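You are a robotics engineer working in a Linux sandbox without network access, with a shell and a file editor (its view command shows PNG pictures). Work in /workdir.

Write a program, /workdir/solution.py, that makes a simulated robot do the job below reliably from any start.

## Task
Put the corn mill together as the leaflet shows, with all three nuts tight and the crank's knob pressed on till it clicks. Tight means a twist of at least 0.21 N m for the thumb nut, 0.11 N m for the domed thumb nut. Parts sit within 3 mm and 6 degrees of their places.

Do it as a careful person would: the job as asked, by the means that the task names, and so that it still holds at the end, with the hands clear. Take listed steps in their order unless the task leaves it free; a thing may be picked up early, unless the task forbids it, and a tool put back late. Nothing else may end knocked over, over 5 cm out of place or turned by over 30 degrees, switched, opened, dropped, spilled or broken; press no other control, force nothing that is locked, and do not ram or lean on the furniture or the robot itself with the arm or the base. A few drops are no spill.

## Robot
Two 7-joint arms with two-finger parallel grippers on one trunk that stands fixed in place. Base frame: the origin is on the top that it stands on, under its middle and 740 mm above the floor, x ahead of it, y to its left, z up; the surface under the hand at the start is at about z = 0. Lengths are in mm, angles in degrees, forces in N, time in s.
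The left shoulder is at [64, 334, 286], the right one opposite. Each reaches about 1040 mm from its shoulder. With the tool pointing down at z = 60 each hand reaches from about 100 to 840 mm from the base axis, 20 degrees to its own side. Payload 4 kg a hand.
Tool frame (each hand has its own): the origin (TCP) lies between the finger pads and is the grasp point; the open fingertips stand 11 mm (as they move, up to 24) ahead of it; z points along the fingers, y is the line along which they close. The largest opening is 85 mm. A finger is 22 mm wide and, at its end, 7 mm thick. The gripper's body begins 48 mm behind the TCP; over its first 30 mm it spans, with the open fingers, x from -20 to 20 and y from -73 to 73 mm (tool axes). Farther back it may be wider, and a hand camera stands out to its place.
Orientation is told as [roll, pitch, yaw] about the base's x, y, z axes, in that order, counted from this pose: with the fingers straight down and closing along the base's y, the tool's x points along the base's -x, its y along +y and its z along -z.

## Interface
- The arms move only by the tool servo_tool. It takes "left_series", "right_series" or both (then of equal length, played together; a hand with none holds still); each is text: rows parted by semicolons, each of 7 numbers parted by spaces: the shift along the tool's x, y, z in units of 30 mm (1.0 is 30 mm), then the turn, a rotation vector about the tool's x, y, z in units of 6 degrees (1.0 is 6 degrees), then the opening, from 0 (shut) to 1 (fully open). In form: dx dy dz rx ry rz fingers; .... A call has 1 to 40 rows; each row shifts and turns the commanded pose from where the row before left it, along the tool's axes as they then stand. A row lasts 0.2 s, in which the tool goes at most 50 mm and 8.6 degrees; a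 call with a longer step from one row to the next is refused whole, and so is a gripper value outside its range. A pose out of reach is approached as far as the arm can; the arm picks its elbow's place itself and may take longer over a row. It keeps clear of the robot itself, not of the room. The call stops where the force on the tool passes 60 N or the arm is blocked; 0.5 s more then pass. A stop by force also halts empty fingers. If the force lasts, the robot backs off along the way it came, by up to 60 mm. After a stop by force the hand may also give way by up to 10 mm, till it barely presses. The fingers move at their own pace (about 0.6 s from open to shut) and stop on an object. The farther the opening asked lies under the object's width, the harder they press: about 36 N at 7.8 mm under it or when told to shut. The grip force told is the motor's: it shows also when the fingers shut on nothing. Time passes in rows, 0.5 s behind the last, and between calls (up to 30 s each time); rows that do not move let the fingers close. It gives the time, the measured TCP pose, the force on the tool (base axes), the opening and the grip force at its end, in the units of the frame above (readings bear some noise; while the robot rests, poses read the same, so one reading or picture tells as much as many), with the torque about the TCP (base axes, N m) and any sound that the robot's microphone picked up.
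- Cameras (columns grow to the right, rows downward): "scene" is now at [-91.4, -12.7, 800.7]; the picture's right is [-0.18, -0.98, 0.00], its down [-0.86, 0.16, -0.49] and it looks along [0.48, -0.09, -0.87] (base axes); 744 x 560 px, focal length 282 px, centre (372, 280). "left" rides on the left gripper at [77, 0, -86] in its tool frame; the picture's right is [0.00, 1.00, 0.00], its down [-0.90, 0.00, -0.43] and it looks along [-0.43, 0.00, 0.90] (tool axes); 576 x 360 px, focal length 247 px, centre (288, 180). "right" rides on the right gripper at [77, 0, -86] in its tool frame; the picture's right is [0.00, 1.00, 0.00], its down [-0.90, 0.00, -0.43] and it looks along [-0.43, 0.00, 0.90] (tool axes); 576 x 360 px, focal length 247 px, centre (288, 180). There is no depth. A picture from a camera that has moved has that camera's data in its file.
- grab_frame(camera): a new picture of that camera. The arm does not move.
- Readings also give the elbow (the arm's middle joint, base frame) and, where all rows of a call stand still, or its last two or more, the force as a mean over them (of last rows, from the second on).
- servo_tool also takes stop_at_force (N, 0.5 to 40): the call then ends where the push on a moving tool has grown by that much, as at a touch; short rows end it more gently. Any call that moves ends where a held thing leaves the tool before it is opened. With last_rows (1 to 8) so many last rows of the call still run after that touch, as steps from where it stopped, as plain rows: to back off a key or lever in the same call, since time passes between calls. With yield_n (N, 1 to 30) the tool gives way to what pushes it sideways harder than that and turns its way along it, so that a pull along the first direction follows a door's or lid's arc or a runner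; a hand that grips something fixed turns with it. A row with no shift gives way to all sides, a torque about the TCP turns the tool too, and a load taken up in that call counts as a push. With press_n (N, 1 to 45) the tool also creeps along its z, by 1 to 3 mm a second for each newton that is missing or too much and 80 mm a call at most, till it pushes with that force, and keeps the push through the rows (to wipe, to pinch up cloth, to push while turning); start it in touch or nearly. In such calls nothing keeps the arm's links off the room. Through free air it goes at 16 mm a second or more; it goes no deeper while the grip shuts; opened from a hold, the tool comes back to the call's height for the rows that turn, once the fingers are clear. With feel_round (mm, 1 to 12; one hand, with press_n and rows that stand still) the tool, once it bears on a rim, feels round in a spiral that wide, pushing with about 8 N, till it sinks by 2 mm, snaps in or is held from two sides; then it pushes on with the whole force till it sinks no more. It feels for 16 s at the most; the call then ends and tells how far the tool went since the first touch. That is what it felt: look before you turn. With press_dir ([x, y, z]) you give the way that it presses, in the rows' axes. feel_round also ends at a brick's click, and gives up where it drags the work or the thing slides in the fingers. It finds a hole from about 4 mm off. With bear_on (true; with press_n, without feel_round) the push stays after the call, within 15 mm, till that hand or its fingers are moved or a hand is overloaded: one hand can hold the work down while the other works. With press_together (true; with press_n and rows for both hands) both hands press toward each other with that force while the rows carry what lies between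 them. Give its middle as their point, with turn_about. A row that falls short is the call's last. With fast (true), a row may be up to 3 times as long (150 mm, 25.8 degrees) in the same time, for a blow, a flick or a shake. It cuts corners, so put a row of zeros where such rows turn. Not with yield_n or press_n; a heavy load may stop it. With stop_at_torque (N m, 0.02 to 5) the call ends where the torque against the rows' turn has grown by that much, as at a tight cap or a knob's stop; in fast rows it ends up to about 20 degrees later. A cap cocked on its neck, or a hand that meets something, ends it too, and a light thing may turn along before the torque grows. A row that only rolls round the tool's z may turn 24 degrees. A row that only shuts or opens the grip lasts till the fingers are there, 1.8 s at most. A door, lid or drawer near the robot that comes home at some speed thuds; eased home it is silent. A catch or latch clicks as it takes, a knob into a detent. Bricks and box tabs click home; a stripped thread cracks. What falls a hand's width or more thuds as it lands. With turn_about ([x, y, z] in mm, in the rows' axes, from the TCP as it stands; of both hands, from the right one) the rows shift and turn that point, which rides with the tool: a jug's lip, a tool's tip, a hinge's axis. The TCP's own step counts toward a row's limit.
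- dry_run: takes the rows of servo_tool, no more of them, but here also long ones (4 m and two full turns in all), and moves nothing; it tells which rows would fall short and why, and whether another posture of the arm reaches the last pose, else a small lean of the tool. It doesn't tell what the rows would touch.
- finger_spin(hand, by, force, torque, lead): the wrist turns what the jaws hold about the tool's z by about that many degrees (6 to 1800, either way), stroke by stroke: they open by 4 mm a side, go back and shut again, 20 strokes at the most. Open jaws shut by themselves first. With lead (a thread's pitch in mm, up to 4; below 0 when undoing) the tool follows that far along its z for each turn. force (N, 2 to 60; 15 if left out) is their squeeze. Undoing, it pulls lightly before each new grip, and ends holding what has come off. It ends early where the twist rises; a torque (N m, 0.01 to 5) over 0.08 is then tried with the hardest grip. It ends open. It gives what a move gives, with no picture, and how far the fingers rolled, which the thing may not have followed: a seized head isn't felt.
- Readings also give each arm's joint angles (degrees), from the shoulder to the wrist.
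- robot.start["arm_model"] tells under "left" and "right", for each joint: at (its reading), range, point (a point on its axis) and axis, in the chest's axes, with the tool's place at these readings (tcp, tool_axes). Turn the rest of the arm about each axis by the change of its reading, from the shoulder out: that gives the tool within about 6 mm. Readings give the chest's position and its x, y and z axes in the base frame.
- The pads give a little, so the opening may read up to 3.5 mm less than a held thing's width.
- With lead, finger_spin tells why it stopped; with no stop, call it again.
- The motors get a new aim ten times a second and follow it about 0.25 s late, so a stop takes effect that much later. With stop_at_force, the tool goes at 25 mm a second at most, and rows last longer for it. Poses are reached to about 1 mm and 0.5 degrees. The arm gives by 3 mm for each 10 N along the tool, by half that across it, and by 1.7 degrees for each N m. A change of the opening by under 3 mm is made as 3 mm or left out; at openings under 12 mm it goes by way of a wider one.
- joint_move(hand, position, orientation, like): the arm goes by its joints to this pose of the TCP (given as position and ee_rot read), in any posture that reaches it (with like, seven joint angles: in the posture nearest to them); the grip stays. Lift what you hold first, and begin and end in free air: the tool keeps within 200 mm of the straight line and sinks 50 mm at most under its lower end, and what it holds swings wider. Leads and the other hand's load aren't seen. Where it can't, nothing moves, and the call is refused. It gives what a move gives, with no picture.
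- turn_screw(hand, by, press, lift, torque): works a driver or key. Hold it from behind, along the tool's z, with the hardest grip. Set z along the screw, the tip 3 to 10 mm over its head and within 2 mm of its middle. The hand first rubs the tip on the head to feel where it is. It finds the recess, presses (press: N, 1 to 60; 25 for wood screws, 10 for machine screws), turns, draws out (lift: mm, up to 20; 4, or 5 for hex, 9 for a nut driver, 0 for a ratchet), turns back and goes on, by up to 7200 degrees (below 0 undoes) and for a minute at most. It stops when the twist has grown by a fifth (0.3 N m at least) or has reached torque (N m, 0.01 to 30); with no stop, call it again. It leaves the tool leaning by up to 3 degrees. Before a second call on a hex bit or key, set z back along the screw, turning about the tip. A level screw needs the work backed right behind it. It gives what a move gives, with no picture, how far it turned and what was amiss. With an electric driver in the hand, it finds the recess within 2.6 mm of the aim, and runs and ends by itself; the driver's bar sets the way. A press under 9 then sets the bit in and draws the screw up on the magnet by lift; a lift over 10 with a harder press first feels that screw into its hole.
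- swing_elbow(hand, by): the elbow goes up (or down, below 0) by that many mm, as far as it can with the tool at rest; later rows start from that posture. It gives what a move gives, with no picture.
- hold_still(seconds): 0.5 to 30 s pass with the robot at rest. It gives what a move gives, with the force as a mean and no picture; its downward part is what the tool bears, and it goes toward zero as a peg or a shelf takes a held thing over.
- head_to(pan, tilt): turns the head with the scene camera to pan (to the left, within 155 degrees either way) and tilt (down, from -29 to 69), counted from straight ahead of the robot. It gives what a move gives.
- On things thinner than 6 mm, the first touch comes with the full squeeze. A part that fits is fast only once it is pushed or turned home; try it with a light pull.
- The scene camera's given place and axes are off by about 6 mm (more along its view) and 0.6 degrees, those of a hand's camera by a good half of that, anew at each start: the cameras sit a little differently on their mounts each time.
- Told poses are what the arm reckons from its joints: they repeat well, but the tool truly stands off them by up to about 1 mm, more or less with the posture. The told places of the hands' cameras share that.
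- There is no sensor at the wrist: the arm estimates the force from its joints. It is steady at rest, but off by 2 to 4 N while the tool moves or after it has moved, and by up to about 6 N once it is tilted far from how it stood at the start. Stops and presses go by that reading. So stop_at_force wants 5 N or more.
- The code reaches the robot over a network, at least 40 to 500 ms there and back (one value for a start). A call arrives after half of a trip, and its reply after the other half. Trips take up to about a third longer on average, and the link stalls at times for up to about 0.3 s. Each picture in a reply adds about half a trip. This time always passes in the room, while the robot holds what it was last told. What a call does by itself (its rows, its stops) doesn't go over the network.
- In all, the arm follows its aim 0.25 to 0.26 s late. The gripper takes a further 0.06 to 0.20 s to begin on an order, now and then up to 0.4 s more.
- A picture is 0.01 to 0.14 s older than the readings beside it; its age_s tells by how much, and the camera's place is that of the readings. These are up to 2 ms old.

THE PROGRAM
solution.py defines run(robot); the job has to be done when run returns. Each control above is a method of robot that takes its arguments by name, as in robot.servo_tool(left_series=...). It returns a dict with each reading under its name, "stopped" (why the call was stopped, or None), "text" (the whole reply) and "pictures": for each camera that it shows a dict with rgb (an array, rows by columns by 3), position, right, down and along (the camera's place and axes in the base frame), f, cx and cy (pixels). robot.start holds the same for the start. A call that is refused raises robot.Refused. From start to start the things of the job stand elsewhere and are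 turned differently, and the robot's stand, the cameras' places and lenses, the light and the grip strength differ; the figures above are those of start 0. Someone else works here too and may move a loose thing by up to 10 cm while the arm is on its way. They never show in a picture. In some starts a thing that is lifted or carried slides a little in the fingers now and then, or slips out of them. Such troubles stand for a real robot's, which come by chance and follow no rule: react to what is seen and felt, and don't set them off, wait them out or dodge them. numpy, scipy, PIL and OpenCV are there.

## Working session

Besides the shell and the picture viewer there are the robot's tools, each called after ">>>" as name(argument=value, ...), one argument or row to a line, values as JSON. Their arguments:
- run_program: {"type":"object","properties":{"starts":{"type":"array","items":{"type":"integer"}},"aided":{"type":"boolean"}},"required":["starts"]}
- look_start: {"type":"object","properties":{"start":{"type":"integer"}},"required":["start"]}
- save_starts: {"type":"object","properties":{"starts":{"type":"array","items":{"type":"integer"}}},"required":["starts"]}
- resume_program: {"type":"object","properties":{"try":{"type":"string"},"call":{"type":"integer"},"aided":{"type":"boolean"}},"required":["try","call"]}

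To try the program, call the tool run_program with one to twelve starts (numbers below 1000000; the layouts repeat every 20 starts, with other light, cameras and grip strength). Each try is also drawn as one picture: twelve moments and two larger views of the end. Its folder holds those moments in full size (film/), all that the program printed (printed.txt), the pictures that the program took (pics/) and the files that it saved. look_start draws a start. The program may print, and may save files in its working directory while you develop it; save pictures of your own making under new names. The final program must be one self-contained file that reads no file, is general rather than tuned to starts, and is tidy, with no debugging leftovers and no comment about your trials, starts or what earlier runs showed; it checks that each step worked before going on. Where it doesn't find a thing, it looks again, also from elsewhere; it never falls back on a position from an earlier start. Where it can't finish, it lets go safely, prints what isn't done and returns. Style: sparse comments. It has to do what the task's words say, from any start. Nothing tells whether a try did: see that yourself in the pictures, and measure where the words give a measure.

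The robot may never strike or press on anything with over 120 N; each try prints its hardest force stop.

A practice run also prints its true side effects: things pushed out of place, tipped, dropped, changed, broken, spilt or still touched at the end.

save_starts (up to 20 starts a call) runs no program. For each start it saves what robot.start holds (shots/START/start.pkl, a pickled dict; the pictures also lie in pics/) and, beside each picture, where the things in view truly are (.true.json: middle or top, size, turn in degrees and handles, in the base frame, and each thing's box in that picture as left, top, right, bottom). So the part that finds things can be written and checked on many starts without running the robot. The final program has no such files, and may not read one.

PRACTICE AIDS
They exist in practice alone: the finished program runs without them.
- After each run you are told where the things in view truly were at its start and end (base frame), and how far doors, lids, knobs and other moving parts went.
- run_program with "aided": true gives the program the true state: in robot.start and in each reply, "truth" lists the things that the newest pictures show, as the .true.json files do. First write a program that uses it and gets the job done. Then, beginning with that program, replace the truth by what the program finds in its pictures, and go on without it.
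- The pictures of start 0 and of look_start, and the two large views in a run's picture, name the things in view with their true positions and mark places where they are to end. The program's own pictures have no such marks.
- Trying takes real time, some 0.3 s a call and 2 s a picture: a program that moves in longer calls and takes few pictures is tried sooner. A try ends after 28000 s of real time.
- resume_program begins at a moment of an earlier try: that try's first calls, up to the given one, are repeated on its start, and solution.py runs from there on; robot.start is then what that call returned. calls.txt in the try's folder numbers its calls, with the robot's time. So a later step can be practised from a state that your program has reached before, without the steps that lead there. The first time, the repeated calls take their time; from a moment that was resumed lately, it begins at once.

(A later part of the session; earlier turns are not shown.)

```bash
cd /workdir; cat src/g_fit.py src/h_find.py
```

```text
class Outline:
    """Those edges of a thing that a view should show."""

    def __init__(self, view, thing, others=(), spacing=2.5, edges=None):
        self.view, self.thing, self.edges, self.share = view, thing, edges, 1.0
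        if edges is None:
            eye = apply(inverse(thing.T), view.eye)
            edges = thing.model.edges(eye, spacing * np.linalg.norm(eye - thing.model.middle) / view.f)
            edges = edges[~thing.model.hides(edges[:, :3], eye)]
            self.edges = edges[view.shows(apply(thing.T, edges[:, :3]), [o for o in others if o is not thing])]
            self.share = len(self.edges) / max(len(edges), 1)

    def pixels(self, T=None):
        T = self.thing.T if T is None else T
        return self.view.project(self.edges[:, :3] @ np.swapaxes(T[..., :3, :3], -1, -2) + T[..., None, :3, 3])

    def normals(self, T=None):
        T = self.thing.T if T is None else T
        along = self.view.project(apply(T, self.edges[:, :3] + 0.1 * self.edges[:, 3:])) - self.pixels(T)
        return unit(along[:, ::-1] * [1, -1])

    def match(self, reach):
        """For each point the picture's nearest clear edge: its pixel, the normal, and how sure it is."""
        pixels, normals, (width, height) = self.pixels(), self.normals(), self.view.size
        offsets = np.arange(-round(4 * reach) - 6, round(4 * reach) + 7) / 2
        probes = np.clip(pixels[:, None] + offsets[:, None] * normals[:, None], 1, [width - 2, height - 2])
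        probes[..., 1] += self.view.direction(normals)[:, None] * height
        c = cv2.remap(self.view.contrast.reshape(-1, width), probes.astype(np.float32), None, cv2.INTER_CUBIC) / View.SCALE
        before, here, after = c[:, 5:-7], c[:, 6:-6], c[:, 7:-5]
        sure = sureness(here - np.minimum(c[:, :-12], c[:, 12:])) * ((here > before) & (here >= after))
        peaks = offsets[6:-6] + 0.25 * (after - before) / np.maximum(2 * here - before - after, 1e-6)
        best = np.arange(len(c)), np.argmax(sure * np.abs(here) ** 0.25 * np.exp(-0.5 * (offsets[6:-6] / reach) ** 2), 1)
        return pixels + np.clip(peaks[best], -2 * reach, 2 * reach)[:, None] * normals, normals, sure[best]

    def score(self):
        """The share of the edges that the picture bears out."""
        if len(self.edges) < 8:
            return 0.0
        targets, _, sure = self.match(1.0)
        return float(np.mean(sure * np.exp(-np.sum((targets - self.pixels()) ** 2, 1) / (2 * 0.7 ** 2))))

    def rough_scores(self, T, shifts):
        """Scores of the pose T under many small shifts."""
        poses = np.tile(T, (len(shifts), 1, 1))
        poses[:, :3, 3] += shifts
        u, v = np.clip(np.rint(self.pixels(poses)).astype(int), 0, self.view.size - 1).transpose(2, 0, 1)
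        return self.view.ridges[self.view.direction(self.normals(T)), v, u].mean(1) / 255


def adjust(outlines, place, spread, reaches=(2.5, 1.5, 1.0, 0.7)):
    """Finds the numbers, of the given spread about 0, with which place() lays the outlines on the pictures."""
    outlines, spread = [o for o in outlines if len(o.edges)], np.asarray(spread, float)
    x = np.zeros(len(spread))
    for reach in reaches if outlines else ():
        place(x)
        targets, normals, sure = map(np.concatenate, zip(*[o.match(reach) for o in outlines]))

        def misses(values):
            place(values)
            return np.sum((np.vstack([o.pixels() for o in outlines]) - targets) * normals, 1)
        miss = misses(x)
        J = np.stack([(misses(x + step) - miss) * 100 for step in np.eye(len(x)) / 100], 1)
        step = np.zeros(len(x))
        for _ in range(4):
            weighted = J.T * sure / (1 + ((miss + J @ step) / (0.6 * reach)) ** 2)
            step = -np.linalg.solve(weighted @ J + np.diag(spread ** -2.0), weighted @ miss + x / spread ** 2)
        x += step
    place(x)
    return x


def twist(values):
    """A shift and a turn from six numbers."""
    return shift(*values[:3]) @ turn(values[3:], 1)


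def pad_edges():
    """The edges of the wide open finger pads that their camera sees, in the tool frame."""
    far, near, face, seam, back, root, tip = -9.9, 9.6, 42.25, 45.05, 50.35, -24.9, 9.9
    lines = np.array([[(far, face, root), (far, face, tip)], [(far, face, tip), (near, face, tip)],
                      [(near, face, tip), (near, back, tip)], [(near, seam, root), (near, seam, tip)],
                      [(near, back, root), (near, back, tip)], [(near, seam, root), (near, back, root)]])
    return np.vstack([segment(0.85 * a + 0.15 * b, 0.15 * a + 0.85 * b, 1.0)
                      for side in (-1, 1) for a, b in lines * [1, side, 1]])


def calibrate(arm, views):
    """Finds how the camera sits on the hand from its own open fingers; tells how well they fit."""
    outlines = [Outline(view, Thing(MAST, view.tool), edges=pad_edges()) for view in views]
    told, across = arm.camera, np.arange(-10, 10.1, 0.5)
    shifts = np.array(list(itertools.product(across, across, range(-18, 19, 2))))

    def place(values):
        arm.camera = told @ twist(values + rough)
        for view in views:
            view.T = view.tool @ arm.camera
    rough = np.zeros(6)
    place(rough)
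    rough[:3] = shifts[np.argmax(sum(o.rough_scores(o.thing.T, -shifts @ o.view.T[:3, :3].T) for o in outlines))]
    adjust(outlines, place, [3, 3, 5, 0.2, 0.2, 0.3], (2, 1.5, 1, 1, 0.7))
    return np.mean([o.score() for o in outlines])


# ---------------------------------------------------------------- finding things

# Log red and log blue over green, counted from the table's: the two ends of a look's range, and its width.
LOOKS = {'grey': ((0.11, 0.08), (0.15, 0.13), 0.06), 'cream': ((0.10, 0.06), (0.18, -0.08), 0.06),
         'wood': ((0.22, -0.14), (0.50, -0.60), 0.08), 'brass': ((0.10, -0.08), (0.40, -1.00), 0.10),
         'brown': ((0.28, 0.00), (0.70, -0.35), 0.12), 'red': ((0.25, -0.02), (1.70, -0.08), 0.08)}
CELL = 2.0


def colour_masks(view, room):
    """For each look, how well each pixel has it (0 to 255)."""
    log = np.log(view.soft(0.8) + 8)
    chroma, free = log[..., [0, 2]] - log[..., [1]], view.unblocked([room.mast], 0.0)
    table = chroma[::3, ::3][free & (room.edge_distance(view.on_level(view.pixels()[::3, ::3])) > 0)]
    if len(table) < 100:
        return {look: np.zeros(chroma.shape[:2], np.uint8) for look in LOOKS}
    chroma -= np.median(table[table.sum(1) < np.percentile(table.sum(1), 15) + 0.12], 0)
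    foreign, masks = np.clip(np.linalg.norm(chroma, axis=-1) / 0.05 - 1, 0, 1), {}
    for look, (a, b, width) in LOOKS.items():
        way = np.subtract(b, a)
        off = chroma - a - np.clip((chroma - a) @ way / (way @ way), 0, 1)[..., None] * way
        masks[look] = np.exp(-0.5 * np.sum(off ** 2, -1) / width ** 2) * foreign
    masks['grey'] = np.maximum(masks['grey'], view.rgb.min(2) > 235)
    return {look: (255 * mask * view.full_size(free)).astype(np.uint8) for look, mask in masks.items()}


@functools.cache
def top_view(model, tilt):
    """The pose of a thing that rests at this tilt, the height of its top, and templates of that top by yaw."""
    rest = turn(Y, tilt) @ shift(*-model.middle)
    rest = raised(rest, -apply(rest, model.hull)[:, 2].min()) if tilt else shift(*-model.middle[:2])
    n = math.ceil((np.linalg.norm(apply(rest, model.hull)[:, :2], axis=1).max() + 10) / CELL)
    ticks, levels = np.arange(-n, n + 1) * CELL, np.arange(1.0, apply(rest, model.hull)[:, 2].max(), 1.5)
    heights = np.zeros((len(ticks), len(ticks)))
    for z in levels:
        points = apply(inverse(rest), np.stack(np.meshgrid(ticks, ticks, [z]), -1)[:, :, 0])
        heights[np.any([s.distance(points) < 0.5 for s in model.solids if s.look == model.look], 0)] = z
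    top = (heights > 0).astype(np.float32)
    rim = cv2.dilate(top, np.ones((9, 9))) - cv2.dilate(top, np.ones((3, 3)))
    if model.look == 'grey' and tilt in (0, 180):  # steel mirrors the table, except on top
        top *= heights > np.percentile(heights[heights > 0], 80) - 3
    template = top / top.sum() - 0.7 * rim / rim.sum()
    period = (model.period or 1) if tilt in (0, 180) else 360
    yaws = np.linspace(0, period, math.ceil(period / min(20, 1000 / model.radius)), endpoint=False)
    turned = [cv2.warpAffine(template, cv2.getRotationMatrix2D((n, n), -yaw, 1), template.shape) for yaw in yaws]
    return rest, np.percentile(heights[top > 0], [50, 90]).mean(), dict(zip(yaws, turned))


def guesses(view, room, model, tilt, count):
    """Poses at which the picture has a patch of the thing's colour and shape."""
    rest, level, templates = top_view(model, tilt)
    view.masks = view.masks or colour_masks(view, room)
    xs, ys = [np.arange(max(-half, at - 480), min(half, at + 480), CELL)
              for half, at in zip(room.HALF + 40, apply(inverse(room.table), view.eye))]
    points = apply(room.table, np.stack(np.meshgrid(xs, ys, [level]), -1)[:, :, 0])
    plan = cv2.remap(view.masks[model.look], view.project(points).astype(np.float32), None, cv2.INTER_LINEAR) / np.float32(255)
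    best, yaws, found = np.zeros_like(plan), np.zeros_like(plan), []
    for yaw, template in templates.items():
        answer = cv2.filter2D(plan, -1, template, borderType=cv2.BORDER_CONSTANT)
        yaws[answer > best], best = yaw, np.maximum(best, answer)
    for _ in range(count):
        i, j = np.unravel_index(best.argmax(), best.shape)
        if best[i, j] < 0.2:
            break
        found.append(shift(*points[i, j, :2]) @ turn(Z, yaws[i, j] + heading(room.table[:, 0])) @ rest)
        cv2.circle(best, (int(j), int(i)), round(model.radius / CELL / 2) + 4, 0, -1)
    return found


def spun(thing, degrees):
    """The thing's pose, turned about the upright through its middle."""
    return shift(*thing.centre) @ turn(Z, degrees) @ shift(*-thing.centre) @ thing.T


def has_yaw(thing):
    return bool(thing.model.period) or abs(thing.T[2, 2]) < 0.9


def seek(thing, views, others, reach, turns=(0,)):
    """Slides and turns the thing on its level to where its edges lie best on the pictures'."""
    best, others = (-1.0, thing.T), [other for other in others if other is not thing]
    for T in [spun(thing, angle) for angle in turns]:
        trial = Thing(thing.model, T)
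        outlines = [Outline(view, trial, others, 3 + thing.model.radius / 20) for view in views]
        outlines = [o for o in outlines if len(o.edges) > 4]
        if outlines:
            step = 1.2 * min(np.linalg.norm(o.view.eye - trial.centre) / o.view.f for o in outlines)
            ticks = np.arange(-math.ceil(reach / step), math.ceil(reach / step) + 1) * step
            shifts = np.stack(np.meshgrid(ticks, ticks, [0]), -1).reshape(-1, 3)
            scores = sum(o.rough_scores(T, shifts) * o.share for o in outlines) / (sum(o.share for o in outlines) + 0.1)
            if scores.max() > best[0]:
                best = scores.max(), shift(*shifts[scores.argmax()]) @ T
    thing.T = best[1]


def settle(thing, views, others, spread=3.0):
    """Fits the thing's place on its level; tells how well the pictures bear it out, and how much of it they show."""
    start, centre = thing.T, thing.centre

    def place(values):
        thing.T = shift(*centre) @ twist([values[0], values[1], 0, 0, 0, values[2]]) @ shift(*-centre) @ start
    outlines = [Outline(view, thing, others) for view in views]
    turning = min(4, 30 * spread / thing.model.radius) if has_yaw(thing) else 1e-3
    adjust(outlines, place, [spread, spread, turning], (2, 1.3, 1, 0.7))
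    return support(outlines)


def support(outlines):
    shares = np.array([o.share for o in outlines])
    return float(shares @ [o.score() for o in outlines] / max(shares.sum(), 1e-6)), float(shares.max(initial=0))


def flips(thing):
    """Turns about the upright that leave the thing's patch of colour much the same."""
    if not has_yaw(thing) or thing.model.period in (90, 180) and abs(thing.T[2, 2]) > 0.9:
        return (0,)
    return (0, 90, 180, 270) if thing.model is DRAWER else (0, 180)


def sightings(view, room, model, tilt, count, others):
    """Things of this shape that the picture may show."""
    found = []
    for T in guesses(view, room, model, tilt, count):
        guess = Thing(model, T)
        if any(other.distance(guess.centre[None])[0] < -2 for other in others):
            continue
        for flip in flips(guess):
            thing = Thing(model, spun(guess, flip))
            turns = np.arange(-2, 3) * min(8, 300 / model.radius) if has_yaw(thing) else (0,)
            seek(thing, [view], others, 7 + 0.13 * model.radius, turns)
            score, share = settle(thing, [view], others)
            if score > 0.28 and share > 0.3 and room.edge_distance(thing.centre) > 0:
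                found.append(thing)
    return found


def evidence(thing, views, known):
    """How well the views bear the thing out, counting no edge that lies on a known thing."""
    weight = total = 0.0
    for view in views:
        outline = Outline(view, thing, known)
        count = len(outline.edges)
        if count:
            behind = view.on_level(outline.pixels(), 1.0)
            for other in known:
                bare = ~other.hides(behind, view.eye, -1.5)
                outline.edges, behind = outline.edges[bare], behind[bare]
            worth = (outline.share * len(outline.edges) / count * 400 / np.linalg.norm(view.eye - thing.centre)) ** 2
            weight, total = weight + worth, total + worth * outline.score()
    return total / (weight + 0.15)


def overlap(thing, other):
    near = np.linalg.norm(thing.centre - other.centre) < thing.model.radius + other.model.radius
    return near and other.distance(thing.hull).min() < -1.5


def showing(thing, views):
    return [view for view in views if np.linalg.norm(view.eye - thing.centre) < 500 + 2 * thing.model.radius
            and view.shows(thing.hull[::9]).mean() > 0.2]


def identify(candidates, views, known, wanted):
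    """Picks the candidates that the views bear out best, as many of each kind as are wanted; also gives the runners-up."""
    distinct, found, wanted = [], [], list(wanted)
    for thing in candidates:
        if not any(thing.model is other.model and same_place(thing, other) for other in distinct):
            settle(thing, showing(thing, views), known)
            distinct.append(thing)
    while True:
        scores = {thing: evidence(thing, showing(thing, views), known + found) for thing in distinct
                  if thing.model in wanted and not any(overlap(thing, other) for other in known + found)}
        distinct = sorted(scores, key=lambda thing: 0.04 * (thing.T[2, 2] < -0.5) - scores[thing])
        if not distinct or scores[distinct[0]] < 0.38:
            return found, distinct[:2]
        note('found', distinct[0].name, scores[distinct[0]], distinct[0].centre, distinct[0].T[2, 2], [(round(float(scores[t]), 2), t.name, round(np.linalg.norm(t.centre - distinct[0].centre))) for t in distinct[1:3]])
        found.append(distinct.pop(0))
        wanted.remove(found[-1].model)


def same_place(thing, other):
    return thing.distance(other.hull).max() < 1.5 and (
        np.abs(thing.T - other.T)[:3, 0 if thing.model.period == 360 else 2].max() < 0.1)


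def refit(thing, view, others, spread=3.0):
    """Fits the thing near where it was last seen; tells the score and how much of it the view shows."""
    start = thing.T
    kept = settle(thing, [view], others, spread), thing.T
    thing.T = start
    seek(thing, [view], others, 7, np.arange(-2, 3) * min(4, 120 / thing.model.radius) if has_yaw(thing) else (0,))
    support_ = settle(thing, [view], others)
    if support_[0] < kept[0][0] + 0.08:
        support_, thing.T = kept
    return support_


def fit_along(thing, view, others, place, values):
    """Fits a thing that has one way to move, place(value) being its pose on its base; gives the value and the score."""
    def rough(value):
        thing.own = place(value)
        outline = Outline(view, thing, others, 3.0)
        return outline.rough_scores(thing.T, np.zeros((1, 3)))[0] * min(1, 4 * outline.share) if len(outline.edges) else 0

    def put(more):
        thing.own = place(start + more[0])
    start = max(values, key=rough)
    put([0])
    outlines = [Outline(view, thing, others)]
    return start + adjust(outlines, put, [1.0], (2, 1.3, 1, 0.7))[0], support(outlines)[0]


def fit_in_hand(load, view):
    """Notes how far the load has slid down between the fingers, if it plainly has."""
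    start, down, kept = load.own, unit(-load.base.T[2, :3] * [1, 0, 1]), Outline(view, load).score()
    by, score = fit_along(load, view, (), lambda by: shift(*by * down) @ start, np.arange(0, 16, 0.7))
    note('in hand', load.name, kept, by, score)
    if by < 2.5 or score < max(kept + 0.1, 0.4):
        load.own = start


def shows_label(view, case, others):
    """Whether the pale label lies where the case's front has it; None if the picture cannot tell."""
    patch = np.array(list(itertools.product(range(55, 92, 4), [-61], range(22, 40, 4))))
    greens = []
    for points in apply(case.T, patch), apply(case.T, patch * [-1, 1, 1]), apply(case.T, patch * [1, 1, 0.5] + 48 * Z):
        u, v = np.rint(view.project(points[view.shows(points, others)])).astype(int).T
        colour = np.log(view.rgb[v, u] + 8.0)
        greens.append(np.median(colour[:, 1] - colour[:, 0]) if len(u) > 8 else np.nan)
    note('label', np.array(greens))
    return None if np.isnan(greens[0] - np.fmin(*greens[1:])) else bool(greens[0] - np.fmin(*greens[1:]) > 0.17)


def find_leaflet(view, room):
    """The pose of the leaflet, a light sheet full of print that stands on the table; None if there is none."""
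    light = np.log(view.soft(0.7).min(2) + 8)
    sheet = cv2.morphologyEx(light, cv2.MORPH_CLOSE, np.ones((9, 9)))
    free = view.full_size(view.unblocked([room.mast], 100.0))
    printed = np.minimum(cv2.blur(np.minimum(sheet - light, 0.3) * free, (11, 11)), 0.1)
    grid = np.array(list(itertools.product(np.linspace(-1, 1, 8), [0], np.linspace(-1, 1, 6))))
    border = np.abs(grid).max(1) == 1

    def best(places, yaw, margin):
        face = turn(Z, yaw) @ LEANING @ shift(z=148.5)
        inner, outer = [view.project(places[:, None] + apply(face, grid * [210 + by, 0, 148.5 + by])) for by in (-margin, margin)]
        inner, outer = [tuple(np.clip(np.rint(p).astype(int), 0, view.size - 1).T[::-1]) for p in (inner, outer)]
        step = np.clip(sheet[inner] - sheet[outer], -0.15, 0.15) * free[inner] * free[outer]
        scores = (step[border].mean(0) + printed[inner].mean(0)) * (unit(places - view.eye) @ face[:3, 1] > 0.3)
        return scores.max(), places[scores.argmax()].tolist(), yaw
    places = apply(room.table, list(itertools.product(range(-400, 401, 20), range(-600, 601, 20), [0])))
    rough = sorted(best(places, yaw, 25) for yaw in range(0, 360, 10))[-2:]
    around = np.array(list(itertools.product(range(-40, 41, 4), range(-40, 41, 4), [0])))
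    score, place, yaw = max(best(place + around, yaw + by, 6) for _, place, yaw in rough for by in range(-12, 13))
    note('leaflet', score)
    return shift(*place) @ turn(Z, yaw) if score > 0.1 else None
```

```bash
cd /workdir; cat src/i_plan.py src/j_scout.py
```

```text
# ---------------------------------------------------------------- choosing grips

# The tilts at which a part can come to rest; the first is the usual one.
RESTS = {RING_BURR: (0, 90), SPINDLE: (92.1,), CONE_BURR: (0, 106.2, 180), HOPPER: (0, 63, 180), SLEEVE: (0, 90),
         BUSH: (0, 90, 69.4, 180), THUMB_NUT: (0, 90, 180), SETTING_RING: (0, 90), DOMED_NUT: (0, 90, 180),
         KNOB: (83, 0, 180)}
HOVER = 95.0


class Grip:
    """A way to hold a part: the tool's axis runs through `at`, and the fingertips reach past it by `bite`."""

    def __init__(self, at, width, bite, yaw=0.0, tilt=0.0, cost=0.0):
        self.T = tool_pose(at, yaw, tilt) @ shift(z=bite - fingertip(width))
        self.width, self.wide, self.tilt, self.cost = width, width + 16, tilt, cost + abs(tilt) / 3
        self.hand = np.vstack([hand_spheres(self.wide), hand_spheres(width)[:24]])


def bite(depth, tilt):
    """How far fingers at this tilt can reach past a point, if their tips are to end this depth under it."""
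    return (depth - 11 * abs(math.sin(math.radians(tilt)))) / abs(math.cos(math.radians(tilt)))


def grips(at, width, depth, yaws=(0,), tilts=(0, 15, 30, 45), cost=0.0):
    return [Grip(at, width, bite(depth, tilt), yaw, side * tilt, cost)
            for yaw in yaws for tilt in tilts for side in ((1, -1) if tilt else (1,))]


def lying_grips(z, width, depth, height, tilts=(40, 50, 60, 130)):
    """Slanting grips that also suit a round part which lies on its side, with its point z at this height."""
    bites = {tilt: min(bite(depth, tilt), 9) for tilt in tilts} | {90: 9, 110: 9}
    return [Grip((0, 0, z), width, min(most, bite(height - 1, 90 - tilt)), 0, side * tilt, 3)
            for tilt, most in bites.items() for side in (1, -1)]


GRIPS = {
    DRAWER: [grip for x in (-20, 20) for grip in grips((x, -42.5, 38), 7.8, 8, (0, 180), (0, 20, 40))]
            + [grip for x in (-37.6, 37.6) for grip in grips((x, -22, 30), 5, 9, (90, 270), (0, 20), 8)],
    RING_BURR: grips((0, 0, 19), 55.6, 9.5) + lying_grips(19, 55.6, 9.5, 27),
    SPINDLE: grips((0, 0, 112), 9.8, 18, (0, 30, 60)) + lying_grips(95, 9.8, 18, 6.2, (45, 55, 65)),
    CONE_BURR: grips((0, 0, 27), 21, 8) + lying_grips(26, 21, 7, 11.5, (50, 60, 70, 140)),
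    HOPPER: grips((0, 51.3, 51), 4.8, 7.5) + grips((0, -51.3, 51), 4.8, 7.5),
    SLEEVE: grips((0, 0, 63), 19.8, 15) + lying_grips(60, 19.8, 15, 9.9, (40, 50, 60)),
    BRIDGE: grips((0, 0, 7), 32, 5) + [grip for x in (-58, 58) for grip in grips((x, 0, 7), 32, 5, cost=15)],
    BUSH: grips((0, 0, 19), 27, 5.5) + lying_grips(18, 27, 4.5, 13.4),
    THUMB_NUT: grips((0, 0, 9.5), 29.2, 6.5) + lying_grips(8.5, 29.2, 6, 14.6),
    SETTING_RING: grips((0, 0, 9), 33.3, 7) + lying_grips(8, 33.3, 6, 16.8, (40, 50, 60)),
    CRANK: grips((36, 0, 7), 13.8, 5, (0, 180), (0, 15, 30)),
    DOMED_NUT: grips((0, 0, 7), 24.9, 5) + lying_grips(6, 24.9, 4.5, 12.4),
    KNOB: grips((0, 0, 33), 31.8, 11, tilts=(0,)) + [
        Grip((0, 0, 33), 31.8, 8, 0, side * tilt, 8 + abs(tilt - 42) / 4 - tilt / 3)
        for tilt in (25, 35, 45, 55, 65, 83, 100, 115, 130) for side in (1, -1)],
}
FAR_DRAWER_GRIPS = grips((0, 63, 28), 5, 9, (0, 180), cost=8) + [
    grip for x in (-37.6, 37.6) for grip in grips((x, 15, 30), 5, 9, (90, 270), cost=8)]
FORKS = [Grip((PIN_X, 0, 6), 22, min(bite(14, tilt), 9), by + 180 * (tilt > 0), tilt, abs(by) / 8 - abs(tilt) / 3)
         for by in (0, 15, -15, 30, -30, 45, -45) for tilt in (45, 60, 72, -60, -72)]


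class Plan:
    """An arm, a grip, and the tool's pose in the part's frame."""

    def __init__(self, cost, arm, grip, hold):
        self.cost, self.arm, self.grip, self.hold = cost, arm, grip, hold


def strain(arm, tool, top, hand, ignore, least=1.5):
    """How awkward it is to come straight down to this tool pose from that height: inf if it cannot be done."""
    if (apply(tool, hand[:, :3])[:, 2] - hand[:, 3]).min() < 0.3 or tool[2, 2] > -0.1:
        return np.inf
    ends = [arm.chain.posture(raised(tool, h)) for h in (0, top)]
    if ends[0] is None or ends[1] is None or np.abs(ends[0] - ends[1]).max() > 60:
        return np.inf
    qs = [arm.chain.refine(raised(tool, h), ends[0] + (ends[1] - ends[0]) * h / top) for h in (0, 8, *np.arange(20, top, 22), top)]
    if any(q is None for q in qs):
        return np.inf
    qs = np.array(qs)
    free, slack = arm.room.clearance(arm, qs, hand, ignore, other=False).min(), arm.chain.slack(qs)
    if free < least or slack < 3:
        return np.inf
    crowding = max(280 - np.linalg.norm((tool[:3, 3] - arm.twin.foot)[:2]), 0) / 8
    return (max(15 - free, 0) + 60 / slack + max(np.abs(qs[:, 6]).max() - 70, 0) / 10 + max(45 - qs[:, 3].min(), 0) / 3
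            + crowding + arm.reluctance(tool))


def best_spin(arm, thing, T, hold, hand, top, ignore=(), least=1.5):
    """Of the turns about its axis that the thing allows at T, the one that strains the arm least: (strain, turn)."""
    spins = [turn(Z, angle) for angle in range(0, 360, thing.model.period or 15)]
    slants = [abs((T @ spin @ hold)[2, 1]) for spin in spins]
    return min(((strain(arm, T @ spin @ hold, top, hand, [thing, *ignore], least) + 40 * slant if slant < 0.3 else np.inf, spin)
                for spin, slant in zip(spins, slants)), key=first)


def ways_to_take(thing, arms, choice, ignore=()):
    """Plans to pick the thing up, those with the plainest grips first."""
    for grip, arm in itertools.product(sorted(choice, key=lambda grip: grip.cost), arms):
        cost, spin = best_spin(arm, thing, thing.T, grip.T, grip.hand, HOVER, ignore, 2.5)
        if cost < np.inf:
            yield Plan(grip.cost + cost, arm, grip, spin @ grip.T)


def plan_move(takes, thing, goal, top, ignore=()):
    """The best of these plans for lowering the thing onto the goal from that height, or None."""
    best = np.inf, None
    for plan in takes:
        if best[0] < plan.grip.cost + 4:
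            break
        cost = plan.cost + best_spin(plan.arm, thing, goal, plan.grip.T, plan.grip.hand, top, ignore)[0]
        best = min(best, (cost, plan), key=first)
    return best[1]


def resting(model, place, yaw, tilt):
    return shift(*place[:2]) @ turn(Z, yaw) @ top_view(model, tilt)[0]


def upright_grips(model):
    return [grip for grip in GRIPS[model] if grip.tilt == 0]


def plan_from_above(thing, arms):
    plan = min(ways_to_take(thing, arms, upright_grips(thing.model)), key=lambda plan: plan.cost, default=None)
    if plan is None:
        raise NoPlan(f'the {thing.name} is out of reach')
    return plan


def hanging(yaw, sag):
    """The crank's pose on the case; its end sags by the play that it has on the spindle."""
    return shift(z=190) @ turn(Z, yaw) @ shift(12) @ turn(Y, sag) @ shift(-12)


def plan_fork(arms, crank, level):
    """How one hand forks the end of the crank, lying level at that pose, and leaves the other room to turn the nut."""
    hand, best = hand_spheres(40), Plan(np.inf, None, None, None)
    nut_hold = raised(level, 13) @ upright_grips(DOMED_NUT)[0].T
    for arm in arms:
        turning = [arm.twin.chain.posture(raised(nut_hold @ turn(Z, yaw), h)) for yaw in range(0, 360, 45) for h in (0, 70)]
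        turning = np.array([q for q in turning if q is not None])
        for grip in FORKS if len(turning) > 8 else ():
            cost = grip.cost + strain(arm, level @ grip.T, 60, hand, [crank])
            if cost < best.cost:
                gap = gaps(arm.twin.body(turning, hand[::2]), arm.body(arm.chain.posture(level @ grip.T), hand[::2])).min()
                cost += max(70 - gap, 0) / 2
                if gap > 25 and cost < best.cost:
                    best = Plan(cost, arm, grip, grip.T)
    return best


# ---------------------------------------------------------------- looking around

# Things that may be taken for each other are told apart together; the big ones come first.
KINDS = ([CASE], [DRAWER], [HOPPER], [HOLDER], [BRIDGE], [CRANK], [KNOB], [RING_BURR, SLEEVE, SLEEVE, CONE_BURR],
         [BUSH, THUMB_NUT, THUMB_NUT, SETTING_RING], [DOMED_NUT])


class Station:
    """A tool pose from which an arm's camera sees the target clear of the fingers, slanting towards the yaw."""

    def __init__(self, arm, target, yaw, slant, distance):
        sight = apply(arm.camera, distance * unit(np.array([0, -0.24, 1])))
        self.arm, self.T, self.distance = arm, tool_pose(target, yaw, slant - 12) @ shift(*-sight), distance
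        self.q, hand = arm.chain.posture(self.T), hand_spheres(FULL_GAP)
        self.free = (self.q is not None and (apply(self.T, hand[:, :3])[:, 2] - hand[:, 3]).min() > arm.room.floor
                     and arm.room.clearance(arm, self.q, hand, other=False)[0] > 25)

    def covers(self, points, things=()):
        lens = self.arm.lens
        lens.T = self.T @ self.arm.camera
        row = lens.project(points)[:, 1] / lens.size[1]
        return lens.shows(points, things, 15) & (row < 0.63) & (np.linalg.norm(points - lens.eye, axis=1) < self.distance + 100)

    def effort(self):
        return 1 + np.abs(self.q - self.arm.q).max() / 250

    def visit(self):
        """The picture from there, or None if the arm finds no way."""
        try:
            self.arm.travel(self.T)
        except NoWay:
            return None
        if self.arm.gap < 60:
            self.arm.fingers(FULL_GAP)
        return self.arm.room.look(self.arm)


class Scout:
    """Keeps the places of the room's things true to what the cameras show."""

    def __init__(self, room):
        self.room, self.cells, self.searches, self.surveyed = room, None, {}, False
        room.inventory = [Thing(model, None, lost=True) for model in itertools.chain([LEAFLET], *KINDS)]
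        room.inventory.append(Thing(SPINDLE, shift(z=8), room.the(HOLDER)))

    @property
    def free_arms(self):
        return [arm for arm in self.room.arms if arm.load is None]

    def overview(self, find):
        """What find() makes of the head's picture; the head turns while that is nothing."""
        for pan in None, 0, -25, 25:
            if pan is not None:
                self.room.arms[0].call('head_to', pan=pan, tilt=58)
            found = find(self.room.look())
            if found is not None:
                return found
        return None

    def survey(self):
        room, leaflet = self.room, self.room.the(LEAFLET)
        for arm in room.arms:
            arm.go(raised(arm.T, max(room.floor + 40 - arm.T[2, 3], 0)))
        room.table = self.overview(find_table)
        if room.table is None:
            raise Trouble('the table is not to be seen')
        cells = apply(room.table, list(itertools.product(range(-385, 386, 22), range(-583, 584, 22), [10])))
        self.cells = cells[room.fixed_distance(cells) > 10]
        for arm in room.arms:
            views = [room.look(arm)]
            arm.park()
            note('calibrated', calibrate(arm, views + [room.look(arm)]))
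        leaflet.own = self.overview(lambda view: find_leaflet(view, room))
        leaflet.lost = leaflet.own is None
        views = self.search()
        if not leaflet.lost:
            seek(leaflet, views, room.things, 36, np.arange(-5, 5.1))
            settle(leaflet, views, room.things)
        self.surveyed = True

    def search(self):
        """Looks for all that is lost: first round where it was, then all over the table, ever more closely."""
        room, views, sighted, doubts = self.room, [], {}, []
        wanted = [thing for thing in room.inventory if thing.lost and thing.model is not LEAFLET]
        last = np.array([thing.centre * [1, 1, 0] for thing in wanted if thing.own is not None])
        rounds = [(np.inf, 1, 400, 60), (np.inf, 1, 360, 10), (np.inf, 2, 330, 30)]
        rounds = [(140, 2, 300, 6), (280, 2, 330, 15)] + rounds if len(last) else rounds
        for count, (reach, times, distance, spare) in enumerate(rounds):
            room.floor = 230.0 if room.the(CASE).lost or room.the(HOLDER).lost else 100.0
            cells = self.cells[self.open_space(self.cells) > 8]
            if reach < np.inf:
                cells = cells[np.linalg.norm(cells[:, None] - last, axis=-1).min(1) < reach]
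            cells = cells[sum((self.shown(cells, view) for view in views), np.zeros(len(cells))) < times]
            views += self.sweep(cells, distance, spare)
            views += filter(None, (self.look_closely(doubt.hull[::9], 230, 0, 180, 15) for doubt in doubts[:3]))
            doubts = self.recognise(wanted, views, sighted, anyhow=len(last) or count > 1)
            note('still lost', [thing.name for thing in wanted if thing.lost])
            if not any(thing.lost for thing in wanted):
                break
        self.searches = {thing: self.searches.get(thing, 0) + 1 for thing in wanted if thing.lost}
        if not room.the(CASE).lost:
            room.floor = 180.0 if room.the(HOLDER).lost else 100.0
            if room.the(CASE) in wanted:
                self.find_front(room.the(CASE))
        return views

    def catch_up(self, needed):
        """Searches for what is lost: once for any thing, three times for those of the needed shapes."""
        if not self.surveyed:
            self.survey()
        if any(thing.lost and self.searches.get(thing, 0) < (3 if thing.model in needed else 1)
               for thing in self.room.inventory if thing.model is not LEAFLET):
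            self.search()

    def open_space(self, points):
        return functools.reduce(np.minimum, [thing.distance(points) for thing in self.room.things], self.room.fixed_distance(points))

    def shown(self, cells, view):
        return view.shows(cells, self.room.things, 15) & (np.linalg.norm(cells - view.eye, axis=1) < 520)

    def sweep(self, cells, distance, spare):
        """Takes pictures till they show all but so many of the cells, as far as the arms can."""
        stations = []
        for arm, (x, y) in itertools.product(self.free_arms, np.unique(np.rint(cells[:, :2] / 100), axis=0) * 100):
            target = np.array([x, y, 0])
            for yaw in heading(target - arm.chain.shoulder) + np.array([0, 90, 180, 270]):
                tries = (Station(arm, target, yaw, slant, distance + more) for slant, more in ((5, 0), (20, 80), (-20, 80)))
                stations += itertools.islice((station for station in tries if station.free), 1)
        covered, worth, views = {station: station.covers(cells) for station in stations}, np.ones(len(cells)), []
        while stations and worth.sum() > spare and len(views) < 12:
            stations.sort(key=lambda station: -worth[covered[station]].sum() / station.effort())
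            gains = [worth[station.covers(cells, self.room.things)].sum() / station.effort() for station in stations[:10]]
            if max(gains) < spare / 10:
                break
            station = stations.pop(np.argmax(gains))
            view = station.visit()
            if view:
                views.append(view)
                worth[covered[station]] *= 0.5
                worth[self.shown(cells, view)] = 0
        note('swept', len(cells), len(views), worth.sum())
        return views

    def look_closely(self, points, distance, yaw, spread, slant):
        """A picture of the points, slanting towards about this heading; None if there is none to be had."""
        options = [(abs(by) / spread + less / 10, Station(arm, points.mean(0), yaw + by + 180 * (side < 0), side * (slant - less), distance))
                   for arm in self.free_arms for by in np.linspace(-spread, spread, 9) for side in (1, -1) for less in (0, 15)]
        options = [(cost + station.effort() - 6 * station.covers(points, self.room.things).mean(), station)
                   for cost, station in options if station.free]
        return next(filter(None, (station.visit() for _, station in sorted(options, key=first)[:4])), None)

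    def recognise(self, wanted, views, sighted, anyhow):
        """Places those of the wanted things that the pictures show; gives the doubtful sightings of the others."""
        room, doubts = self.room, []
        for thing in wanted:
            thing.lost = True
        for kind in (*KINDS, [SPINDLE]):
            things, candidates = [thing for thing in wanted if thing.model in kind], []
            for model, view in itertools.product(dict.fromkeys(thing.model for thing in things), views):
                for tilt in RESTS.get(model, (0,))[:None if anyhow else 1]:
                    if (model, tilt, view) not in sighted:
                        count = kind.count(model) + (1 if model.radius > 55 else 3)
                        sighted[model, tilt, view] = sightings(view, room, model, tilt, count, room.things)
                    candidates += sighted[model, tilt, view]
            found, runners_up = identify(candidates, views, room.things, [thing.model for thing in things])
            doubts += runners_up
            for seen in found:
                thing = next(thing for thing in things if thing.lost and thing.model is seen.model)
                thing.own, thing.lost = seen.T, False
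        return doubts

    def find_front(self, case):
        """The case's long sides look alike from above; its label tells the front."""
        for _ in range(4):
            face = apply(case.T, list(itertools.product((-73, 0, 73), [-62], (20, 40))))
            view = self.look_closely(face, 280, heading(case.T[:3, 1]), 45, 40)
            if view:
                self.confirm(case, view)
                if shows_label(view, case, [thing for thing in self.room.things if thing is not case]):
                    return
            case.T = case.T @ turn(Z, 180)
        case.lost = True

    def spot_crank(self):
        """Looks which way the crank on the mill points; small differences are left to the hands."""
        case, crank, things = self.room.the(CASE), self.room.the(CRANK), self.room.things
        view = self.look_closely(apply(case.T, circle(PIN_X, 200, 30)[:, :3]), 240, 0, 180, 15)
        if view:
            self.confirm(case, view)
            start, kept = crank.own, Outline(view, crank, things).score()
            by, score = fit_along(crank, view, things, lambda by: turn(Z, by) @ start, np.arange(-180, 180, 1.5))
            note('crank', kept, by, score)
            if abs(by) < 2.5 or score < max(kept + 0.1, 0.3):
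                crank.own = start

    def confirm(self, thing, view, closely=False):
        """Fits the thing anew; where the picture has nothing or something else there, it counts as lost."""
        thing, things = thing.root, self.room.things
        before = thing.T
        score, share = refit(thing, view, things, 0.5 if thing.model is CASE else 3.0)
        note('confirm', thing.name, score, share, (thing.T - before)[:3, 3], rotvec(inverse(before) @ thing.T)[2])
        if share < 0.15:
            thing.T = before
        elif score < (0.3 if thing.model is CASE else 0.36):
            thing.T, thing.lost = before, True
            raise Trouble(f'the {thing.name} is not where it was')
        if closely:
            rivals = [Thing(thing.model, spun(thing, flip)) for flip in flips(thing)[1:]]
            rivals += [Thing(model, thing.T) for kind in KINDS if thing.model in kind and thing.T[2, 2] > 0.9
                       for model in dict.fromkeys(kind) if model is not thing.model]
            scores = [refit(rival, view, [other for other in things if other is not thing])[0] for rival in rivals]
            note('rivals', np.array(scores))
            if max(scores, default=0) > score + 0.08:
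                rival = rivals[np.argmax(scores)]
                thing.T = rival.T
                for other in self.room.loose:
                    other.lost = rival.model is not thing.model and other.model in (rival.model, thing.model)
                raise Trouble(f'the {thing.name} is not as it seemed')

    def glance(self, view):
        """Notes which of the loose things in plain sight are no longer at their places."""
        for thing in self.room.loose + [self.room.the(HOLDER)]:
            if not thing.lost and np.linalg.norm(thing.centre - view.eye) < 380 and view.shows(thing.hull[::9]).all():
                score, share = refit(Thing(thing.model, thing.T), view, [other for other in self.room.things if other is not thing])
                thing.lost = share > 0.8 and score < 0.27
                note('glance', thing.name, score, share)
```

```bash
cd /workdir; cat src/k_job.py
```

```text
# ---------------------------------------------------------------- handling parts

LANE = Box((-52, 52), (-208, -55), (0, 60))  # what the drawer needs in front of the case


class Hands:
    """Takes parts, carries them and puts them down."""

    def __init__(self, robot):
        self.room = Room()
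        self.arms = [Arm(robot, name, self.room) for name in ('left', 'right')]
        self.scout = Scout(self.room)
        self.case = self.room.the(CASE)

    def reach_for(self, thing, plan):
        """Brings the open fingers round the thing."""
        arm, plan.arm.grip = plan.arm, plan.grip
        note('reach for', thing.name, arm.name, plan.grip.tilt, plan.cost)
        arm.travel(raised(thing.T @ plan.hold, HOVER), [thing.T @ plan.hold])
        arm.fingers(plan.grip.wide)
        view = self.room.look(arm)
        self.scout.confirm(thing, view, closely=thing.base is None)
        tool = thing.T @ plan.hold
        over = thing.hull[:, 2].max() + 8 - (apply(tool, plan.grip.hand[:, :3])[:, 2] - plan.grip.hand[:, 3]).min()
        arm.go(raised(tool, min(over, HOVER)), step=15)
        self.scout.confirm(thing, self.room.look(arm))
        self.scout.glance(view)
        tool = thing.T @ plan.hold
        arm.go(raised(tool, min(over, HOVER)))
        arm.go(tool, step=4, stop_at_force=12)

    def take(self, thing, plan):
        arm = plan.arm
        self.reach_for(thing, plan)
        arm.fingers(0)
        note('gripped', arm.gap, plan.grip.width, arm.squeeze, arm.force)
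        if not -3.5 < arm.gap - plan.grip.width < 3:
            arm.fingers(plan.grip.wide)
            thing.root.lost = True
            raise Trouble(f'the fingers missed the {thing.name}')
        thing.ride_on(arm)
        thing.own = shift(y=inverse(plan.hold)[1, 3] - thing.own[1, 3]) @ thing.own
        arm.load, tool = thing, arm.aim
        arm.go(raised(tool, 30), step=10)
        arm.go(raised(tool, HOVER), step=25)

    def let_go(self, arm, base, seat, up):
        thing, arm.load = arm.load, None
        note('let go', thing.name, (inverse(base.T @ seat if base else seat) @ thing.T)[:3, 3], arm.force)
        thing.base, thing.own = base, seat
        arm.fingers(arm.grip.wide - 4)
        arm.go(raised(arm.aim, 20), step=8)
        arm.go(raised(arm.aim, up - 20), step=25)

    def free_places(self, thing, tilts):
        """Poses in which the thing could rest out of the way, the handiest first."""
        room, cells = self.room, self.scout.cells
        space = np.minimum.reduce([room.edge_distance(cells) - 20, room.fixed_distance(cells) - 50]
                                  + [other.distance(cells) - other.hull[:, 2].max() / 4 for other in room.things
                                     if other is not thing and other.base not in self.arms])
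        if not self.case.lost:
            space = np.minimum(space, LANE.distance(apply(inverse(self.case.T), cells)) - 10)
        space -= thing.model.radius
        reach = np.array([np.linalg.norm((cells - arm.chain.shoulder)[:, :2], axis=1) for arm in self.arms])
        cost = np.linalg.norm(cells - thing.centre, axis=1) / 10 + np.maximum(70 - space, 0) + np.abs(reach - 460).mean(0) / 4
        cost += np.maximum(150 - cells[:, 0], 0) / 3
        cost[space < 15] = np.inf
        for _ in range(8):
            if cost.min() == np.inf:
                return
            place = cells[cost.argmin()]
            cost[np.linalg.norm(cells - place, axis=1) < 80] = np.inf
            for tilt in tilts:
                yaws = range(0, 360, 45) if tilt % 180 or thing.model.period else (0,)
                yield from (resting(thing.model, place, yaw, tilt) for yaw in yaws)

    def set_down(self, arm, places):
        """Puts the load on the table, in the first of these poses that the arm manages."""
        thing = arm.load
        for place in places:
            cost, spin = best_spin(arm, thing, place, inverse(thing.own), arm.grip.hand, HOVER, least=0)
            if cost < np.inf:
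                arm.travel(raised(place @ spin @ inverse(thing.own), HOVER))
                fit_in_hand(thing, self.room.look(arm))
                tool = place @ spin @ inverse(thing.own)
                arm.go(raised(tool, 12), step=15)
                arm.line(raised(tool, -3), step=1.5, stop_at_force=5)
                self.let_go(arm, None, shift(*(thing.T - place)[:2, 3]) @ place, HOVER)
                return
        raise NoPlan(f'there is no place for the {thing.name}')

    def set_aside(self, thing, suits=lambda: True):
        """Moves a loose thing to a free place that suits; tells whether there was a way."""
        start, tilt = thing.T, angle_between(thing.T[:3, 2], Z)
        takes = list(ways_to_take(thing, self.arms, GRIPS[thing.model] + FAR_DRAWER_GRIPS * (thing.model is DRAWER)))
        rests = RESTS.get(thing.model, (0,))
        tilts = sorted({min(rests), min(rests, key=lambda rest: abs(rest - tilt))}) if tilt < 150 else sorted(rests)[1:2]
        for place in self.free_places(thing, tilts) if takes else ():
            plan = plan_move(takes, thing, place, HOVER)
            thing.T = place
            suitable = plan and suits()
            thing.T = start
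            if suitable:
                note('set aside', thing.name, place[:3, 3])
                self.take(thing, plan)
                self.set_down(plan.arm, itertools.chain([place], self.free_places(thing, tilts)))
                return True
        return False

    def prepare(self, thing, goal, top, arms, choice):
        """A plan to bring the thing to the goal; where there is none, it or its neighbours are moved first."""
        def plan(ignore=()):
            return plan_move(ways_to_take(thing, arms, choice, ignore), thing, goal, top, ignore)

        def can_be_stood_up():
            return plan_move(ways_to_take(thing, self.arms, GRIPS[thing.model]), thing, shift(*thing.centre[:2]), HOVER)
        for _ in range(4):
            direct = plan()
            if direct:
                return direct
            others = [other for other in self.room.loose if other is not thing]
            hindered = plan(others)
            if hindered:
                hand = np.vstack([apply(T @ hindered.hold, hindered.grip.hand[:, :3]) for T in (thing.T, goal)])
                if any(self.set_aside(other) for other in sorted(others, key=lambda other: other.distance(hand).min())[:2]):
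                    continue
            if thing.base or not (self.set_aside(thing, plan) or self.set_aside(thing, can_be_stood_up)):
                break
        raise NoPlan(f'no grip suits the {thing.name}')

    def head_room(self, goal, entry):
        """From how high the load comes down: it arrives above all of the mill."""
        mill = max(thing.hull[:, 2].max() for thing in self.room.things if thing.root is self.case)
        return max(entry + 30, mill + 15 - goal[2, 3])

    def aim(self, arm, base, seat):
        """Looks at the load and at where it goes; gives the tool's pose that has the load on its seat."""
        view = self.room.look(arm)
        fit_in_hand(arm.load, view)
        self.scout.confirm(base, view)
        return base.T @ seat @ inverse(arm.load.own)

    def line_up(self, arm, base, seat, entry):
        """Brings the load to just above its way in; gives the tool's pose that has it on the seat."""
        load, top = arm.load, self.head_room(base.T @ seat, entry)
        cost, spin = best_spin(arm, load, base.T @ seat, inverse(load.own), arm.grip.hand, top, least=0)
        if cost == np.inf:
            raise NoPlan(f'the {load.name} cannot be put on in this grip')
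        tool = base.T @ seat @ spin @ inverse(load.own)
        arm.travel(raised(tool, top), [tool])
        for _ in range(2):
            tool = self.aim(arm, base, seat @ spin)
            if strain(arm, tool, entry + 4, arm.grip.hand, [load], -1) == np.inf:
                raise Trouble(f'the {load.name} sits askew in the fingers')
            arm.go(raised(tool, entry + 4), step=12)
        return tool

    def sink(self, arm, tool):
        """Lowers the tool to this pose, feeling for the way in at each rim; tells how far it stays short."""
        def short():
            return arm.T[2, 3] - tool[2, 3]
        for _ in range(4):
            start = short()
            heights = np.r_[np.arange(start, start - 8, -2), np.arange(start - 8, 6, -4), np.arange(6, -2.1, -2)]
            arm.play([raised(tool, h) for h in np.unique(heights[(heights < start) & (heights > -2.1)])[::-1]], stop_at_force=7)
            note('sink', arm.reply['stopped'], arm.T[:3, 3] - tool[:3, 3], arm.force)
            if short() < 2:
                break
            stuck = short()
            if arm.load.model is CRANK and stuck < 15:
                self.feel_for_square(arm)
            if short() > stuck - 1.5:
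                arm.press(8, [arm.aim] * 5, feel_round=5)
            note('feel', arm.T[:3, 3] - tool[:3, 3], arm.force)
            tool = shift(*(arm.T - tool)[:2, 3]) @ tool
            if not 2 < short() < stuck - 1.5:
                break
        arm.press(8, [arm.aim] * 6)
        note('press', arm.T[:3, 3] - tool[:3, 3], arm.force)
        return short()

    def feel_for_square(self, arm):
        """Turns the crank to and fro on the spindle, so that it drops onto the square."""
        hub, start = arm.load.T[:3, 3], arm.T[2, 3]
        for side in 1, -1:
            angles = side * np.r_[np.arange(3, 50, 3), np.arange(48, -1, -4)]
            arm.press(5, [shift(*hub) @ turn(Z, angle) @ shift(*-hub) @ arm.aim for angle in angles])
            if arm.T[2, 3] < start - 1.5:
                break

    def insert(self, arm, base, seat, entry):
        """Lowers the load onto its seat, and keeps hold of it."""
        short = self.sink(arm, self.line_up(arm, base, seat, entry))
        if short > 3.5:
            fit_in_hand(arm.load, self.room.look(arm))
            short = (arm.load.T - base.T @ seat)[2, 3]
        if short > 3.5:
            raise Trouble(f'the {arm.load.name} stays {short:.0f} mm above its seat')

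    def feel_top(self, arm, thing):
        """Comes down on the thing with shut fingers; tells how far above its top they touch."""
        top = apply(thing.T, Z * thing.model.hull[:, 2].max())
        tool = tool_pose(top, heading(-arm.T[:3, 0])) @ shift(z=-fingertip(0))
        arm.go(raised(arm.aim, (tool - arm.aim)[2, 3] + 20), step=10)
        arm.fingers(0)
        arm.go(raised(tool, 20))
        arm.line(raised(tool, -8), step=2, stop_at_force=5)
        arm.press(5, [arm.aim] * 4)
        note('top', thing.name, (arm.T - tool)[:3, 3], arm.force)
        return (arm.T - tool)[2, 3]

    def put_back(self, arm):
        if arm.load.model is SPINDLE and abs(arm.grip.tilt) < 40 and not self.room.the(HOLDER).lost:
            self.insert(arm, self.room.the(HOLDER), shift(z=8), 21)
            self.let_go(arm, self.room.the(HOLDER), shift(z=8), HOVER)
        else:
            self.set_down(arm, self.free_places(arm.load, RESTS.get(arm.load.model, (0,))[:2]))

    def withdraw(self):
        """Takes both hands straight up and away from what they were at."""
        for arm in sorted(self.arms, key=lambda arm: arm.busy):
            arm.aim = arm.T
            if arm.load is None and arm.squeeze > 5:
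                arm.fingers(arm.gap + 14)
            if arm.busy:
                arm.twin.park(arm.body(arm.q))
            hand, near = arm.spheres(), self.room.things
            points = apply(arm.T, hand[:, :3])
            tops = [thing.hull[:, 2].max() for thing in near if thing is not arm.load
                    and np.linalg.norm((thing.centre - arm.T[:3, 3])[:2]) < thing.model.radius + 100 and thing.model is not LEAFLET]
            rise = max(tops + [80]) + 25 - (points[:, 2] - hand[:, 3]).min()
            while rise > 0 and arm.chain.posture(raised(arm.T, rise)) is None:
                rise -= 15
            if rise > 0:
                arm.line(raised(arm.T, rise), step=5, stop_at_force=20)
            arm.busy = False
```

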